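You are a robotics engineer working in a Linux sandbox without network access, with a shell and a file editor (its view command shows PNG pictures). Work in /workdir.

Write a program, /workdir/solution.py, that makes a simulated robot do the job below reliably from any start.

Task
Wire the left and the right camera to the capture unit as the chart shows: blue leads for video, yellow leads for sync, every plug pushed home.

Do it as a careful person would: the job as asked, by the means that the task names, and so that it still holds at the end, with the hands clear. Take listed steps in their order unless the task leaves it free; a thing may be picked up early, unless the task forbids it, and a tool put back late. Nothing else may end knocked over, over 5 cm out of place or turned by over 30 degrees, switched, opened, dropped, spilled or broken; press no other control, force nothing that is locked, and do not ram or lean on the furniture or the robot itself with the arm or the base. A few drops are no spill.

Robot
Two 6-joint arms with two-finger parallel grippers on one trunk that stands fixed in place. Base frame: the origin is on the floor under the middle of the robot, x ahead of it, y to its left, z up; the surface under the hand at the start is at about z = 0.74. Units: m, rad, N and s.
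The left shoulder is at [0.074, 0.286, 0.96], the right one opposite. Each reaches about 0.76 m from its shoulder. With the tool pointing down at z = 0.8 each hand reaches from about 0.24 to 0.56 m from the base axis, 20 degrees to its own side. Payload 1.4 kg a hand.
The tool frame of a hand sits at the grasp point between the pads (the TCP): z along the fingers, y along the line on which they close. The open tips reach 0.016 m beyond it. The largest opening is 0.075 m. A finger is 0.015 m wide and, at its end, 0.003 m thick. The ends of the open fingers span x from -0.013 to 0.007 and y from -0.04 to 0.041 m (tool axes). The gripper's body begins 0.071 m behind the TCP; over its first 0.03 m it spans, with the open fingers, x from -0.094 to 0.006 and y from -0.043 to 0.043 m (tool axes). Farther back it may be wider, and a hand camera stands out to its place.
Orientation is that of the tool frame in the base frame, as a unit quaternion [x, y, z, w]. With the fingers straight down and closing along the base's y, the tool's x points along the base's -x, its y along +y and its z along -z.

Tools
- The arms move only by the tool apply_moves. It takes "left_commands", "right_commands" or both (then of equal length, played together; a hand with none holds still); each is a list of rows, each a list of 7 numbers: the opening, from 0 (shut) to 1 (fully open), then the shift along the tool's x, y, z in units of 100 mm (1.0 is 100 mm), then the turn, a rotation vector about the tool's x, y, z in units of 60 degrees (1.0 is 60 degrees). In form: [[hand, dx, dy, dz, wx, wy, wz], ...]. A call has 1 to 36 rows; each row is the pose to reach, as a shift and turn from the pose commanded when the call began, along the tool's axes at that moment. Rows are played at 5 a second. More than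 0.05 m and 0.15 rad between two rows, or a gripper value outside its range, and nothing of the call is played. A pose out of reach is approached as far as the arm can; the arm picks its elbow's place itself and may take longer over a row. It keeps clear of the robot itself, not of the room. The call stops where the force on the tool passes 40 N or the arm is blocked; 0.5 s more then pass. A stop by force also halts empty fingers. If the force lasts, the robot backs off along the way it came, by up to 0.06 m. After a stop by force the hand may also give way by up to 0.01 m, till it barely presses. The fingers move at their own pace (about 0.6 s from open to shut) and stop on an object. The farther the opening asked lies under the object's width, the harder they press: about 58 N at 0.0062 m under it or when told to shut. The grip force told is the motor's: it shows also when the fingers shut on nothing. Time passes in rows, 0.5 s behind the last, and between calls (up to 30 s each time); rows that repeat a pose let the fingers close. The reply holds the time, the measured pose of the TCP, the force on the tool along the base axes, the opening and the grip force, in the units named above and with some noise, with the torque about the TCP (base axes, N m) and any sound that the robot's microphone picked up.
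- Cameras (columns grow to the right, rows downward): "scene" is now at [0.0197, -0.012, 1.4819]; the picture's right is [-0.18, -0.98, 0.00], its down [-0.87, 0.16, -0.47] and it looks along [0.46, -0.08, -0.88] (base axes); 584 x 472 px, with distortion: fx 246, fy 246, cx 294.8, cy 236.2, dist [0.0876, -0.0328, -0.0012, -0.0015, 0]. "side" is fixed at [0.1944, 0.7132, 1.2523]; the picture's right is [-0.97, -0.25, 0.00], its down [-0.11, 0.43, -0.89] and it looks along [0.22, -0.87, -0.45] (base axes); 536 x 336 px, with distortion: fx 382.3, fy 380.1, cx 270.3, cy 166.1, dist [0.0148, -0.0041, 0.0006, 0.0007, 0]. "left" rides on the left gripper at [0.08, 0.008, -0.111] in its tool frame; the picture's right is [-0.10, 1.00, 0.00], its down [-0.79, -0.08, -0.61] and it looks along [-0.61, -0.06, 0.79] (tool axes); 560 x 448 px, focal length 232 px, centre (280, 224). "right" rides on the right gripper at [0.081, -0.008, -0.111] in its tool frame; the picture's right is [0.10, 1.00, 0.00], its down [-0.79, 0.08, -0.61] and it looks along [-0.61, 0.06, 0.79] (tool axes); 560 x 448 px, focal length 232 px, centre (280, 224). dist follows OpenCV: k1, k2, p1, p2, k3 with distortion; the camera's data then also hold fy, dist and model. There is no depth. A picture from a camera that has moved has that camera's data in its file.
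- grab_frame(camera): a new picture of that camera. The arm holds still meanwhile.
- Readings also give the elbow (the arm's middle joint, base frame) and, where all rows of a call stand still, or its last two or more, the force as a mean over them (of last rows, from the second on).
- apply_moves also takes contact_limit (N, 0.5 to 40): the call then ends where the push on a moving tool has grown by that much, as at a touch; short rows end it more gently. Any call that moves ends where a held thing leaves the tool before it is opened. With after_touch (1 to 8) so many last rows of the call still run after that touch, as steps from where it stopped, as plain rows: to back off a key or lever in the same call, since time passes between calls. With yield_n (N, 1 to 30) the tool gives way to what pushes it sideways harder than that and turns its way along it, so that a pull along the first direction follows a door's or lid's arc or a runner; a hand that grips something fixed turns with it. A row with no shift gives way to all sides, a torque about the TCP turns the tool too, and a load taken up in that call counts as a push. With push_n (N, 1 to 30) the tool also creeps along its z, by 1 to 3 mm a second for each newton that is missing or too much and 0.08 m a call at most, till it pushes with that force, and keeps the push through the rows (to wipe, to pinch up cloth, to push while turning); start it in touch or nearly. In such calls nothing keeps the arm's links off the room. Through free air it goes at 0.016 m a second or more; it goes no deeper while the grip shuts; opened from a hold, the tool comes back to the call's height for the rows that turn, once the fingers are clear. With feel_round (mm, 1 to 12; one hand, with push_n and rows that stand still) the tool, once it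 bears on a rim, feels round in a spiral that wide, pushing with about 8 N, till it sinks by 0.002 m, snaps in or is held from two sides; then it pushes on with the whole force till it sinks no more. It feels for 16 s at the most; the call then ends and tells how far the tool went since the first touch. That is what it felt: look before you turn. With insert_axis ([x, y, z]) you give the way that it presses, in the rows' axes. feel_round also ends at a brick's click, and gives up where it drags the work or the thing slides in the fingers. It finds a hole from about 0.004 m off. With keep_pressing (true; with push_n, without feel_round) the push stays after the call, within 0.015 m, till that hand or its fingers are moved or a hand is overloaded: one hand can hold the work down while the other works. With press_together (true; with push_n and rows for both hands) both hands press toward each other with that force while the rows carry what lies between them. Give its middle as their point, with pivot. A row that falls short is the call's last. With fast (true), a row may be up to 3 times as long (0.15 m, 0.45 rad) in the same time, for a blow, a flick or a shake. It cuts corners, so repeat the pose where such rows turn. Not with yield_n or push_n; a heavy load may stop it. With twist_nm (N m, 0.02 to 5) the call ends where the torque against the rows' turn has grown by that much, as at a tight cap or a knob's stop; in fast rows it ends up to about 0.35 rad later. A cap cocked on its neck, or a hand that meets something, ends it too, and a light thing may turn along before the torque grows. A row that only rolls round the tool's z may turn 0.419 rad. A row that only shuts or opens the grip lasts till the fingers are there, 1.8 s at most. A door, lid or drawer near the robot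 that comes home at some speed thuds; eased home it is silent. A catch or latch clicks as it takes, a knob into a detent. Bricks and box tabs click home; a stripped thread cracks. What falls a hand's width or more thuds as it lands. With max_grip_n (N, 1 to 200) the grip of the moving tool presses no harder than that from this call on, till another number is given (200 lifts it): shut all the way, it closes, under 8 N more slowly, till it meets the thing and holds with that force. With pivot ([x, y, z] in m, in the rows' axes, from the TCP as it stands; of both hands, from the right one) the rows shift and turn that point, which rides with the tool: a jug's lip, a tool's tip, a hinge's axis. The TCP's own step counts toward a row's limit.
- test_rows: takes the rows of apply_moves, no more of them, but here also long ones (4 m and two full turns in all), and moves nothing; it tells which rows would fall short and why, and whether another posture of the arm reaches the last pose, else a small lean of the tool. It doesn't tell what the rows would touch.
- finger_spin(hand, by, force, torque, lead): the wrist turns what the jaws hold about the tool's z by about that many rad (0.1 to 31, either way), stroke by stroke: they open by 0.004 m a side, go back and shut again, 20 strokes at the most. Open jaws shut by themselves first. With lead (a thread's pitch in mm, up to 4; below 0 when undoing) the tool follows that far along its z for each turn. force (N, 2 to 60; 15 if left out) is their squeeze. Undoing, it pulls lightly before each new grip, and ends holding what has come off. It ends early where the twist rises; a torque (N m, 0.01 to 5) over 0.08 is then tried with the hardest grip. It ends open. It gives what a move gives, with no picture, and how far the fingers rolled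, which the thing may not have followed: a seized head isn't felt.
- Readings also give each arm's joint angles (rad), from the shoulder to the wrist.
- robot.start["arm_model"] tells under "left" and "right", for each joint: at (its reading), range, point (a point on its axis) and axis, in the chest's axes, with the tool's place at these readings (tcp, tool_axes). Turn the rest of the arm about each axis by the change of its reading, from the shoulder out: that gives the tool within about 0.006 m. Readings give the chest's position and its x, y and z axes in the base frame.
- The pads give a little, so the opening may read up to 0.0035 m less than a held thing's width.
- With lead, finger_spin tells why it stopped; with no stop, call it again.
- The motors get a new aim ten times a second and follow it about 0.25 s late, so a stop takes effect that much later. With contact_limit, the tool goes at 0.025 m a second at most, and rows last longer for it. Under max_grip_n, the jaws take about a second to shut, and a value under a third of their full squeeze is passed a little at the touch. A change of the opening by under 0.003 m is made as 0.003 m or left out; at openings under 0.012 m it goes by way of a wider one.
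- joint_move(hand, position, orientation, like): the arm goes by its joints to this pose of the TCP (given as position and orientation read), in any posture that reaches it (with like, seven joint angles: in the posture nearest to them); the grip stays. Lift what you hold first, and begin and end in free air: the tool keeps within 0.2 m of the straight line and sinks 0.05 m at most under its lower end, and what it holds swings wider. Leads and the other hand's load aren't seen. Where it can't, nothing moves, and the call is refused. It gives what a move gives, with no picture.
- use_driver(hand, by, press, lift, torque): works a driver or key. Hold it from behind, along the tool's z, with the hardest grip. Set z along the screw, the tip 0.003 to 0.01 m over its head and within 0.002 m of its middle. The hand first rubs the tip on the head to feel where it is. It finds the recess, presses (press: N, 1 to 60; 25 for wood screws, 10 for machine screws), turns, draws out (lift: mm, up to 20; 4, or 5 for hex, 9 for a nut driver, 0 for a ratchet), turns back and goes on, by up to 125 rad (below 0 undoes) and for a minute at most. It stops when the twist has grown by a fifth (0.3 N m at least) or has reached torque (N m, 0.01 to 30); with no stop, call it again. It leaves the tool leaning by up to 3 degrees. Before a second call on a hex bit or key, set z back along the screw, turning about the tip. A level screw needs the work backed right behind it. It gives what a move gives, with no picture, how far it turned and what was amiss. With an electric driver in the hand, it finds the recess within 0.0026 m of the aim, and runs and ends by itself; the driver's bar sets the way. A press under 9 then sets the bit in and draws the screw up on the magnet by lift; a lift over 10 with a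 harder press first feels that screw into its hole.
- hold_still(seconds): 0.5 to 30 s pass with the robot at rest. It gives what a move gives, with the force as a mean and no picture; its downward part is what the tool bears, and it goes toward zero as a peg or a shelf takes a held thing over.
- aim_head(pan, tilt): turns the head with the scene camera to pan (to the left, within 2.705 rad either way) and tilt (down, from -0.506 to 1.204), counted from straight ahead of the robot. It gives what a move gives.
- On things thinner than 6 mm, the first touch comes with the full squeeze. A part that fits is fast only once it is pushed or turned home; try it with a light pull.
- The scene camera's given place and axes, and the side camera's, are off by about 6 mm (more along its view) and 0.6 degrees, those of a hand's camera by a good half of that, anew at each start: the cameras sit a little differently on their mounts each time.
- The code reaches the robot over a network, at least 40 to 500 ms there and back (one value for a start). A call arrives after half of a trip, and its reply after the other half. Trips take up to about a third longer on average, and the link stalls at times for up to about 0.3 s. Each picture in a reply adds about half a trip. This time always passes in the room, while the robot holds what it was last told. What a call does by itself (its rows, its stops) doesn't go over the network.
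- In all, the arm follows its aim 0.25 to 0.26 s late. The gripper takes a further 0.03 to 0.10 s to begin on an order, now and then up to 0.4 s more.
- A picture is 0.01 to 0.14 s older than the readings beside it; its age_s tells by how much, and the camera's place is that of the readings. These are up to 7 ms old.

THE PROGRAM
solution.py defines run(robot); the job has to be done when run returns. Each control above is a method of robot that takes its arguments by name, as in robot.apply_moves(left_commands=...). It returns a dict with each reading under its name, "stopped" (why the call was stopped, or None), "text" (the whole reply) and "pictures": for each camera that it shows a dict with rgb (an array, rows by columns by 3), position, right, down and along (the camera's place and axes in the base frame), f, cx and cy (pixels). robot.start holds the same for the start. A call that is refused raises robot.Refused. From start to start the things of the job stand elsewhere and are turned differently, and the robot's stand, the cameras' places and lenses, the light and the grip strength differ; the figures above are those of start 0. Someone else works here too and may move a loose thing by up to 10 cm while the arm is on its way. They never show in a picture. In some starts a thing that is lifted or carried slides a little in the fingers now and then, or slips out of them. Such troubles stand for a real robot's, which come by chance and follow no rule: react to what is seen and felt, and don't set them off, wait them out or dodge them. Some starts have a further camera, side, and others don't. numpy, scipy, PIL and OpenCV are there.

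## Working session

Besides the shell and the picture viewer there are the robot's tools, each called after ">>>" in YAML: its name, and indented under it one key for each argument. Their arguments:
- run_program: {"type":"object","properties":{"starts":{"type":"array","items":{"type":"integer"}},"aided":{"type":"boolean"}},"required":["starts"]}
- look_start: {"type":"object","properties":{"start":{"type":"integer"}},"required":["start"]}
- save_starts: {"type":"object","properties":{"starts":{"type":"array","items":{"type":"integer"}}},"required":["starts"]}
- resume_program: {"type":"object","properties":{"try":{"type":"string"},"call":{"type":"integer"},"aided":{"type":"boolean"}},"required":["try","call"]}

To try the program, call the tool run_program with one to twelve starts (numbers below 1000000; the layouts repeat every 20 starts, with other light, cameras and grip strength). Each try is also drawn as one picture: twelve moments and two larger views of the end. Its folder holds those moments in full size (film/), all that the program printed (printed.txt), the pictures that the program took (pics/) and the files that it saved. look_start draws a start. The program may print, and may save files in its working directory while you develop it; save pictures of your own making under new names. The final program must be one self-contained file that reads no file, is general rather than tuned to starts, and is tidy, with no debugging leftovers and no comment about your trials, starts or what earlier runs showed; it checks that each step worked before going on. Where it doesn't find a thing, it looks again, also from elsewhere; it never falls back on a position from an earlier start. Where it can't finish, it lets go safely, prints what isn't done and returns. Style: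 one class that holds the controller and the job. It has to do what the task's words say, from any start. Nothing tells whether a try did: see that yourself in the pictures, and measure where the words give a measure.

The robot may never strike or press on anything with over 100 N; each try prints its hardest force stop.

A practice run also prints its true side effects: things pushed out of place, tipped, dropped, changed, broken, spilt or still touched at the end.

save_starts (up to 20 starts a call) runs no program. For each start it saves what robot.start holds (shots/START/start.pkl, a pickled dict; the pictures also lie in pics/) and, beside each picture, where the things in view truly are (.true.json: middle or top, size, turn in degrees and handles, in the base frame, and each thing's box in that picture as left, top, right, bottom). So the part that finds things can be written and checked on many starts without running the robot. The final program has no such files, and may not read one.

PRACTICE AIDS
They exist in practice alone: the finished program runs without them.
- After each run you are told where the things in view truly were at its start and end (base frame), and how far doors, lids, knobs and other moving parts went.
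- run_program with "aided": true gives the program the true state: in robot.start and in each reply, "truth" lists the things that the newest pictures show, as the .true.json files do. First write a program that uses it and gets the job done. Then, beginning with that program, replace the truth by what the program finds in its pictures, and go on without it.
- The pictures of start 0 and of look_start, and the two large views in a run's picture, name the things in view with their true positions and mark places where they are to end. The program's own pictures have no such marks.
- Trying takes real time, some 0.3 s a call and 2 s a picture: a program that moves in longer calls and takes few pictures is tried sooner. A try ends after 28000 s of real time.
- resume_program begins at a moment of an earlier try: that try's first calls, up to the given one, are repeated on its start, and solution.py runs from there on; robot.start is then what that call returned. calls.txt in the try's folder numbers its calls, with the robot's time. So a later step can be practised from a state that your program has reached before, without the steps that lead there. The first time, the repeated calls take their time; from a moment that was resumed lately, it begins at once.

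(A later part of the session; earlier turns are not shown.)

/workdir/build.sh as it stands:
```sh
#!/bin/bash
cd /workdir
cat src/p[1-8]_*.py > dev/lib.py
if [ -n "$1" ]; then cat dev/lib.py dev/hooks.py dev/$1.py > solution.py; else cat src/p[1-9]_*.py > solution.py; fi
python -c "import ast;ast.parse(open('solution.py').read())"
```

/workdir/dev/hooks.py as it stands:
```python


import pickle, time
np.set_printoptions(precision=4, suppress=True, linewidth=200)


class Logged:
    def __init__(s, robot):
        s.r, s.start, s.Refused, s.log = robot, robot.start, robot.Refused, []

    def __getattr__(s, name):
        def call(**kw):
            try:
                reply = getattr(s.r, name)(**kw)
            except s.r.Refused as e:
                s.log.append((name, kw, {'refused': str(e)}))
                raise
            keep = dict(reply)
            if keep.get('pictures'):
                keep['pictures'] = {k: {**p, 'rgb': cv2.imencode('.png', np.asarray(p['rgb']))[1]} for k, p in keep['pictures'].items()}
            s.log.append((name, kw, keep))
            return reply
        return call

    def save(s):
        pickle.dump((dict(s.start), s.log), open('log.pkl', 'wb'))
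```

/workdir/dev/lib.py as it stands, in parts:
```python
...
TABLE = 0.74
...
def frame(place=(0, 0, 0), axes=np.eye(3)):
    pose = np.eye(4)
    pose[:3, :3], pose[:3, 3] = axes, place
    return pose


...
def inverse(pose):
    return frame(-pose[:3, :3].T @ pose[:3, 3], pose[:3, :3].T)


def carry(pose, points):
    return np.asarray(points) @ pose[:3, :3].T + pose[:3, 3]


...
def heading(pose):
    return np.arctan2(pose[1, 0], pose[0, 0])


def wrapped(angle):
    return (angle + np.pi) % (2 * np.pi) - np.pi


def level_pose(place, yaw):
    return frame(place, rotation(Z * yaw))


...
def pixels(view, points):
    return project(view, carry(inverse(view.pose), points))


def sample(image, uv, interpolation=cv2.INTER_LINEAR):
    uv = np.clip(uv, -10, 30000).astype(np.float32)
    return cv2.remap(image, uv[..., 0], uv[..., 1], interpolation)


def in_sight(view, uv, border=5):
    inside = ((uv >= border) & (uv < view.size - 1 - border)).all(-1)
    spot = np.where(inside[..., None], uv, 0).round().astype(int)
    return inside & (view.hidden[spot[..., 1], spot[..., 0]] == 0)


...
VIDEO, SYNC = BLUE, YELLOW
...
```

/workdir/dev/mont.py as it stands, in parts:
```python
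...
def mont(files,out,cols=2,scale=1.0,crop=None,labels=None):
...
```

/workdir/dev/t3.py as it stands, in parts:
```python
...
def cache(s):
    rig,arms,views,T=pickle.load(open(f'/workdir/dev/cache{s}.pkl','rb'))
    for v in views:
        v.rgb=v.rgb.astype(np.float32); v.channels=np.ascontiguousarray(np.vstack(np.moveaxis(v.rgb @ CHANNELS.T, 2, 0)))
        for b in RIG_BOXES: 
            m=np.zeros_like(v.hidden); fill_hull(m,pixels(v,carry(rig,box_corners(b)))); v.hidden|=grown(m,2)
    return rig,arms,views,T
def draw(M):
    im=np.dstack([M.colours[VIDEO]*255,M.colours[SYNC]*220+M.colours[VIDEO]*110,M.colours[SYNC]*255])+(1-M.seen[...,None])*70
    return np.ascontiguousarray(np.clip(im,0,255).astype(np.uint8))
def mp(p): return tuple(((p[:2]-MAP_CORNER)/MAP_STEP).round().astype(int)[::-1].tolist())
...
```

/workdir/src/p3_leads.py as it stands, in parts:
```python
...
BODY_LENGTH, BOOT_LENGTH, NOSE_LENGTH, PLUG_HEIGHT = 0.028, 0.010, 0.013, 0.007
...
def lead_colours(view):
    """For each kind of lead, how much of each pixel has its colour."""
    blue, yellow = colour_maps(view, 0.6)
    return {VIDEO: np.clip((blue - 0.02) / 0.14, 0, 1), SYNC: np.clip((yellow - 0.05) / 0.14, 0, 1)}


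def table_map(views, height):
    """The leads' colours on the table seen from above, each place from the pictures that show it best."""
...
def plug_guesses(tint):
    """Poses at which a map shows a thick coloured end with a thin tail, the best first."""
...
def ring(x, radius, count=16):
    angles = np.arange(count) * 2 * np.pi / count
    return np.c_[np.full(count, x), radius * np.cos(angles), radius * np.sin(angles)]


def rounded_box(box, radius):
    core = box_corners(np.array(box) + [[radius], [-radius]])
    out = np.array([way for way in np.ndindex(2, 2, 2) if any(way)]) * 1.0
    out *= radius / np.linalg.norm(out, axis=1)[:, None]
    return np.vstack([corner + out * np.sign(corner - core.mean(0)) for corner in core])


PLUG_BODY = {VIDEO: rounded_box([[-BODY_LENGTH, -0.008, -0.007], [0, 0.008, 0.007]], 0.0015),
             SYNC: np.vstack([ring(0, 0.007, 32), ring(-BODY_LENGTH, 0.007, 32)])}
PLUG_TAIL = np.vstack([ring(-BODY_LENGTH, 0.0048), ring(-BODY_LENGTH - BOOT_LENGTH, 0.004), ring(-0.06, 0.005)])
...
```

```bash
cd /workdir; python - <<'E'
import re
p='src/p3_leads.py'; s=open(p).read()
s=s.replace('''rounded_box([[-BODY_LENGTH, -0.008, -0.007], [0, 0.008, 0.007]], 0.0015)''','''rounded_box([[-BODY_LENGTH, -0.0079, -0.0068], [0, 0.0079, 0.0068]], 0.0015)''')
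s=s.replace('''np.vstack([ring(0, 0.007, 32), ring(-BODY_LENGTH, 0.007, 32)])''','''np.vstack([ring(0, 0.0067, 32), ring(-BODY_LENGTH, 0.0067, 32)])''')
open(p,'w').write(s)
E
cat > src/p4_trace.py <<'E'


# ---------------------------------------------------------------- which plugs belong together

CABLE_RADIUS, STRIDE = 0.003, 0.008
CABLE_LENGTH = {VIDEO: 0.466, SYNC: 0.489}      # from one plug's body to the other's
BENDS = np.radians([(turn, climb) for turn in (-20, -12, -6, -2, 2, 6, 12, 20) for climb in (-7, 0, 7)])


def colour_evidence(views, kind):
    """A function that tells how well all the pictures agree that points in space have a lead's colour."""
    tints = []
    for view in views:
        colours = view.colours
        tints.append(cv2.GaussianBlur(np.maximum(colours[kind], 0.5 * colours[VIDEO + SYNC - kind]), (0, 0), 0.7))

    def evidence(points):
        total, weights = 0.5 * 0.02, 0.02
        for view, tint in zip(views, tints):
            uv = pixels(view, points)
            weight = in_sight(view, uv, 2) * (0.1 / ((points - view.pose[:3, 3]) ** 2).sum(-1)) ** 2
            total, weights = total + weight * sample(tint, uv), weights + weight
        return total / weights
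    return evidence


def follow_cable(evidence, plug, length):
    """The best courses of a cable that leaves this plug: one set of candidates for each stride."""
    points, angles, costs = carry(plug, [-X * BODY_LENGTH]), np.array([[heading(plug) + np.pi, 0]]), np.zeros(1)
    strides = [Record(points=points, angles=angles, costs=costs, parents=[0])]
    for _ in range(int(length / STRIDE) + 5):
        angles = angles[:, None] + BENDS
        yaw, climb = np.moveaxis(angles, 2, 0)
        points = points[:, None] + STRIDE * np.dstack([np.cos(yaw) * np.cos(climb), np.sin(yaw) * np.cos(climb),
                                                       np.sin(climb)])
        height = np.maximum(points[..., 2] - TABLE - CABLE_RADIUS, 0)
        points[..., 2] = TABLE + CABLE_RADIUS + height
        climb[height == 0] = 0
        costs = (costs[:, None] + (BENDS ** 2).sum(1) * 6 + 2 * (1 - evidence(points))
                 + 5 * np.minimum(height, 0.02)).ravel()
        points, angles = points.reshape(-1, 3), angles.reshape(-1, 2)
        order = np.argsort(costs)
        cells = np.c_[points / [0.003, 0.003, 0.006], angles / 0.17].round() @ 1000.0 ** np.arange(5)
        keep = order[np.sort(np.unique(cells[order], return_index=True)[1])[:700]]
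        points, angles, costs = points[keep], angles[keep], costs[keep]
        strides.append(Record(points=points, angles=angles, costs=costs, parents=keep // len(BENDS)))
    return strides


def course(strides, count, index):
    points = []
    for stride in strides[count::-1]:
        points.append(stride.points[index])
        index = stride.parents[index]
    return np.array(points[::-1])


def arrival(strides, plug, length):
    """The cost and the course of the best candidate that ends in this plug with the right length."""
    best = (np.inf, None)
    for count in range(len(strides) - 10, len(strides)):
        stride = strides[count]
        gap = carry(inverse(plug), stride.points) + X * BODY_LENGTH
        costs = (stride.costs + (np.minimum(gap[:, 0] + 0.012, 0) ** 2 + (gap[:, 1:] ** 2) @ [1, 0.3]) / 0.004 ** 2
                 + (wrapped(stride.angles[:, 0] - heading(plug)) / 0.5) ** 2
                 + ((count * STRIDE - gap[:, 0] - length) / 0.008) ** 2)
        if costs.min() < best[0]:
            best = (costs.min(), course(strides, count, costs.argmin()))
    return best


def lead_options(views, kind, ends):
    """Every way in which a cable may join two of these ends, or run from one to a plug that is not seen."""
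    evidence, length, options = colour_evidence(views, kind), CABLE_LENGTH[kind], []
    for end in ends:
        strides = follow_cable(evidence, end.pose, length)
        for other in ends:
            cost, path = arrival(strides, other.pose, length)
            if other is not end:
                options.append(Record(kind=kind, ends=[end, other], path=path, cost=cost + end.doubt + other.doubt))
        count = round(length / STRIDE)
        path = course(strides, count, 0)
        hidden = Record(pose=level_pose(path[-1], strides[count].angles[0, 0]) @ frame(X * BODY_LENGTH),
                        socket=None, doubt=None)
        options.append(Record(kind=kind, ends=[end, hidden], path=path, cost=strides[count].costs[0] + end.doubt + 15))
    return options


def find_leads(views, tint, kind, seated):
    """The two leads of a kind, given the map of their colour and the poses of the plugs that are in sockets.

    A lead's lead_by tells how much worse the best other pairing of the plugs explains the pictures.
    """
    ends = [Record(pose=pose, socket=socket, doubt=-50.0) for socket, pose in seated.items()]
    guesses = plug_guesses(tint)
    ends += [Record(pose=pose, socket=None, doubt=20 * max(0.0, 1.3 - score))
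             for rank, (pose, score) in enumerate(guesses[:6 - len(seated)]) if rank < 4 - len(seated) or score > 0.9]
    options = lead_options(views, kind, ends)
    for option in options:
        option.key = {id(end) for end in option.ends}
    pairs = sorted(((a, b) for i, a in enumerate(options) for b in options[:i] if not a.key & b.key),
                   key=lambda pair: pair[0].cost + pair[1].cost)
    if not pairs:
        return []
    for lead, other in (pairs[0], pairs[0][::-1]):
        rival = next((a.cost + b.cost for a, b in pairs
                      if any(o.key & lead.key and o.key & other.key for o in (a, b))), np.inf)
        lead.lead_by = rival - lead.cost - other.cost
    return list(pairs[0])
E
./build.sh x_push
cat > dev/t9.py <<'E'
from t3 import *
ims=[]
for s in range(20):
    rig,arms,views,T=cache(s); views=views[:4]; t=time.time()
    for v in views: v.colours=lead_colours(v)
    M=table_map(views,0.005); im=draw(M)//2; o=[]
    for k in (VIDEO,SYNC):
        for i,L in enumerate(find_leads(views,M.colours[k],k,{})):
            cv2.polylines(im,[np.array([mp(p) for p in L.path])],False,[(0,0,255),(0,255,0)][i],1)
            ln=np.linalg.norm(np.diff(np.vstack([L.path,carry(L.ends[1].pose,-X*BODY_LENGTH)]),axis=0),axis=1)
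            e=carry(inverse(L.ends[1].pose),L.path[-1])[0]+BODY_LENGTH
            o.append('%d c%.0f by%.0f len%.0f z%.0f%s'%(k,L.cost,L.lead_by,(ln[:-1].sum()-e)*1000,(L.path[:,2].max()-TABLE)*1000,'H' if L.ends[1].doubt is None else ''))
    print(s,' | '.join(o),'%.1fs'%(time.time()-t)); ims.append(im[::-1,::-1][30:250,50:570])
mont(ims,'view/a.png',cols=3)
E
python dev/t9.py
```

```text
0 0 c14 by200 len473 z7 | 0 c9 by200 len472 z7 | 1 c14 by82 len496 z7 | 1 c11 by82 len495 z7 6.1s
1 0 c9 by2053 len470 z7 | 0 c23 by2053 len473 z7 | 1 c24 by129 len497 z8 | 1 c20 by129 len493 z7 5.6s
2 0 c8 by480 len471 z7 | 0 c15 by480 len474 z8 | 1 c28 by393 len499 z7 | 1 c12 by393 len495 z7 6.0s
3 0 c10 by596 len470 z7 | 0 c16 by596 len471 z7 | 1 c24 by581 len498 z7 | 1 c19 by581 len492 z7 6.0s
4 0 c17 by889 len472 z7 | 0 c9 by889 len472 z7 | 1 c30 by558 len488 z277H | 1 c20 by558 len494 z7 6.2s
5 0 c15 by875 len471 z7 | 0 c20 by875 len473 z7 | 1 c43 by820 len488 z279H | 1 c31 by820 len500 z7 6.3s
6 0 c21 by455 len469 z7 | 0 c19 by455 len472 z7 | 1 c22 by443 len497 z7 | 1 c26 by443 len495 z7 6.2s
7 0 c12 by100 len472 z7 | 0 c13 by100 len473 z7 | 1 c20 by1105 len495 z7 | 1 c24 by1105 len496 z7 6.0s
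8 0 c14 by919 len471 z7 | 0 c9 by919 len470 z7 | 1 c20 by874 len494 z7 | 1 c23 by874 len495 z7 6.3s
9 0 c20 by680 len474 z7 | 0 c22 by680 len471 z7 | 1 c22 by43 len494 z7 | 1 c43 by43 len498 z8 5.9s
10 0 c17 by312 len470 z7 | 0 c14 by312 len472 z7 | 1 c23 by530 len495 z7 | 1 c20 by530 len496 z7 6.1s
11 0 c17 by601 len471 z7 | 0 c7 by601 len472 z7 | 1 c14 by0 len497 z7 | 1 c11 by0 len492 z7 6.1s
12 0 c9 by2096 len472 z7 | 0 c19 by2096 len471 z7 | 1 c25 by219 len498 z8 | 1 c18 by219 len495 z7 5.8s
13 0 c8 by452 len471 z7 | 0 c16 by452 len473 z7 | 1 c17 by138 len495 z7 | 1 c19 by138 len494 z7 5.8s
14 0 c13 by130 len473 z7 | 0 c20 by130 len473 z7 | 1 c16 by1106 len498 z7 | 1 c33 by1106 len488 z274H 6.0s
15 0 c17 by1180 len475 z7 | 0 c14 by1180 len471 z8 | 1 c32 by17 len495 z7 | 1 c24 by17 len491 z7 5.9s
16 0 c13 by412 len471 z7 | 0 c16 by412 len472 z7 | 1 c19 by597 len498 z7 | 1 c24 by597 len496 z7 5.9s
17 0 c22 by736 len473 z7 | 0 c12 by736 len472 z7 | 1 c24 by21 len492 z7 | 1 c30 by21 len495 z7 5.9s
18 0 c16 by577 len469 z7 | 0 c22 by577 len475 z7 | 1 c20 by183 len497 z7 | 1 c19 by183 len496 z7 6.1s
19 0 c9 by1632 len472 z7 | 0 c18 by1632 len470 z7 | 1 c22 by319 len496 z7 | 1 c27 by319 len500 z7 6.1s
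```

```bash
cd /workdir; python - <<'E'
p='src/p4_trace.py'; s=open(p).read()
s=s.replace("{VIDEO: 0.466, SYNC: 0.489}","{VIDEO: 0.472, SYNC: 0.495}")
s=s.replace("+ 5 * np.minimum(height, 0.02)).ravel()","+ np.interp(height, [0, 0.015, 0.06, 0.1], [0, 0.15, 0.3, 3])).ravel()")
open(p,'w').write(s)
E
./build.sh x_push; python dev/t9.py
```

```text
0 0 c13 by200 len473 z7 | 0 c9 by200 len472 z7 | 1 c13 by96 len496 z7 | 1 c11 by96 len495 z7 6.0s
1 0 c9 by2054 len470 z7 | 0 c22 by2054 len473 z7 | 1 c20 by146 len493 z7 | 1 c23 by146 len497 z7 5.5s
2 0 c7 by564 len471 z7 | 0 c13 by564 len474 z7 | 1 c27 by614 len499 z7 | 1 c12 by614 len495 z7 6.0s
3 0 c16 by604 len471 z7 | 0 c9 by604 len471 z7 | 1 c20 by610 len492 z7 | 1 c22 by610 len497 z7 6.0s
4 0 c16 by936 len472 z7 | 0 c9 by936 len472 z7 | 1 c16 by466 len497 z7 | 1 c20 by466 len494 z7 6.2s
5 0 c15 by876 len471 z7 | 0 c20 by876 len473 z7 | 1 c29 by25 len499 z7 | 1 c33 by25 len495 z7 6.1s
6 0 c21 by591 len469 z7 | 0 c18 by591 len472 z7 | 1 c21 by450 len496 z7 | 1 c26 by450 len495 z7 6.3s
7 0 c11 by103 len472 z7 | 0 c12 by103 len473 z7 | 1 c19 by1098 len495 z7 | 1 c24 by1098 len496 z7 6.4s
8 0 c14 by952 len472 z7 | 0 c9 by952 len471 z7 | 1 c20 by907 len494 z7 | 1 c22 by907 len495 z7 6.4s
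9 0 c20 by807 len470 z7 | 0 c18 by807 len474 z7 | 1 c42 by40 len497 z7 | 1 c21 by40 len494 z7 6.3s
10 0 c17 by328 len470 z7 | 0 c13 by328 len472 z7 | 1 c22 by542 len495 z7 | 1 c19 by542 len496 z7 6.4s
11 0 c17 by593 len471 z7 | 0 c7 by593 len473 z7 | 1 c11 by1 len493 z7 | 1 c13 by1 len498 z7 6.3s
12 0 c19 by2182 len472 z7 | 0 c9 by2182 len472 z7 | 1 c24 by248 len498 z8 | 1 c18 by248 len495 z7 6.2s
13 0 c7 by439 len471 z7 | 0 c16 by439 len473 z7 | 1 c16 by152 len495 z7 | 1 c19 by152 len494 z7 6.2s
14 0 c12 by126 len473 z7 | 0 c19 by126 len473 z7 | 1 c14 by537 len498 z7 | 1 c20 by537 len494 z7 6.1s
15 0 c16 by1245 len474 z7 | 0 c13 by1245 len471 z7 | 1 c31 by19 len495 z7 | 1 c24 by19 len491 z7 6.0s
16 0 c13 by438 len471 z7 | 0 c15 by438 len472 z7 | 1 c17 by1054 len498 z7 | 1 c23 by1054 len496 z7 5.9s
17 0 c12 by742 len472 z7 | 0 c22 by742 len474 z9 | 1 c25 by24 len492 z8 | 1 c29 by24 len495 z7 5.7s
18 0 c16 by594 len469 z7 | 0 c21 by594 len475 z7 | 1 c19 by191 len495 z7 | 1 c19 by191 len496 z7 5.7s
19 0 c8 by1665 len472 z7 | 0 c18 by1665 len470 z7 | 1 c21 by180 len496 z7 | 1 c26 by180 len500 z7 5.6s
```

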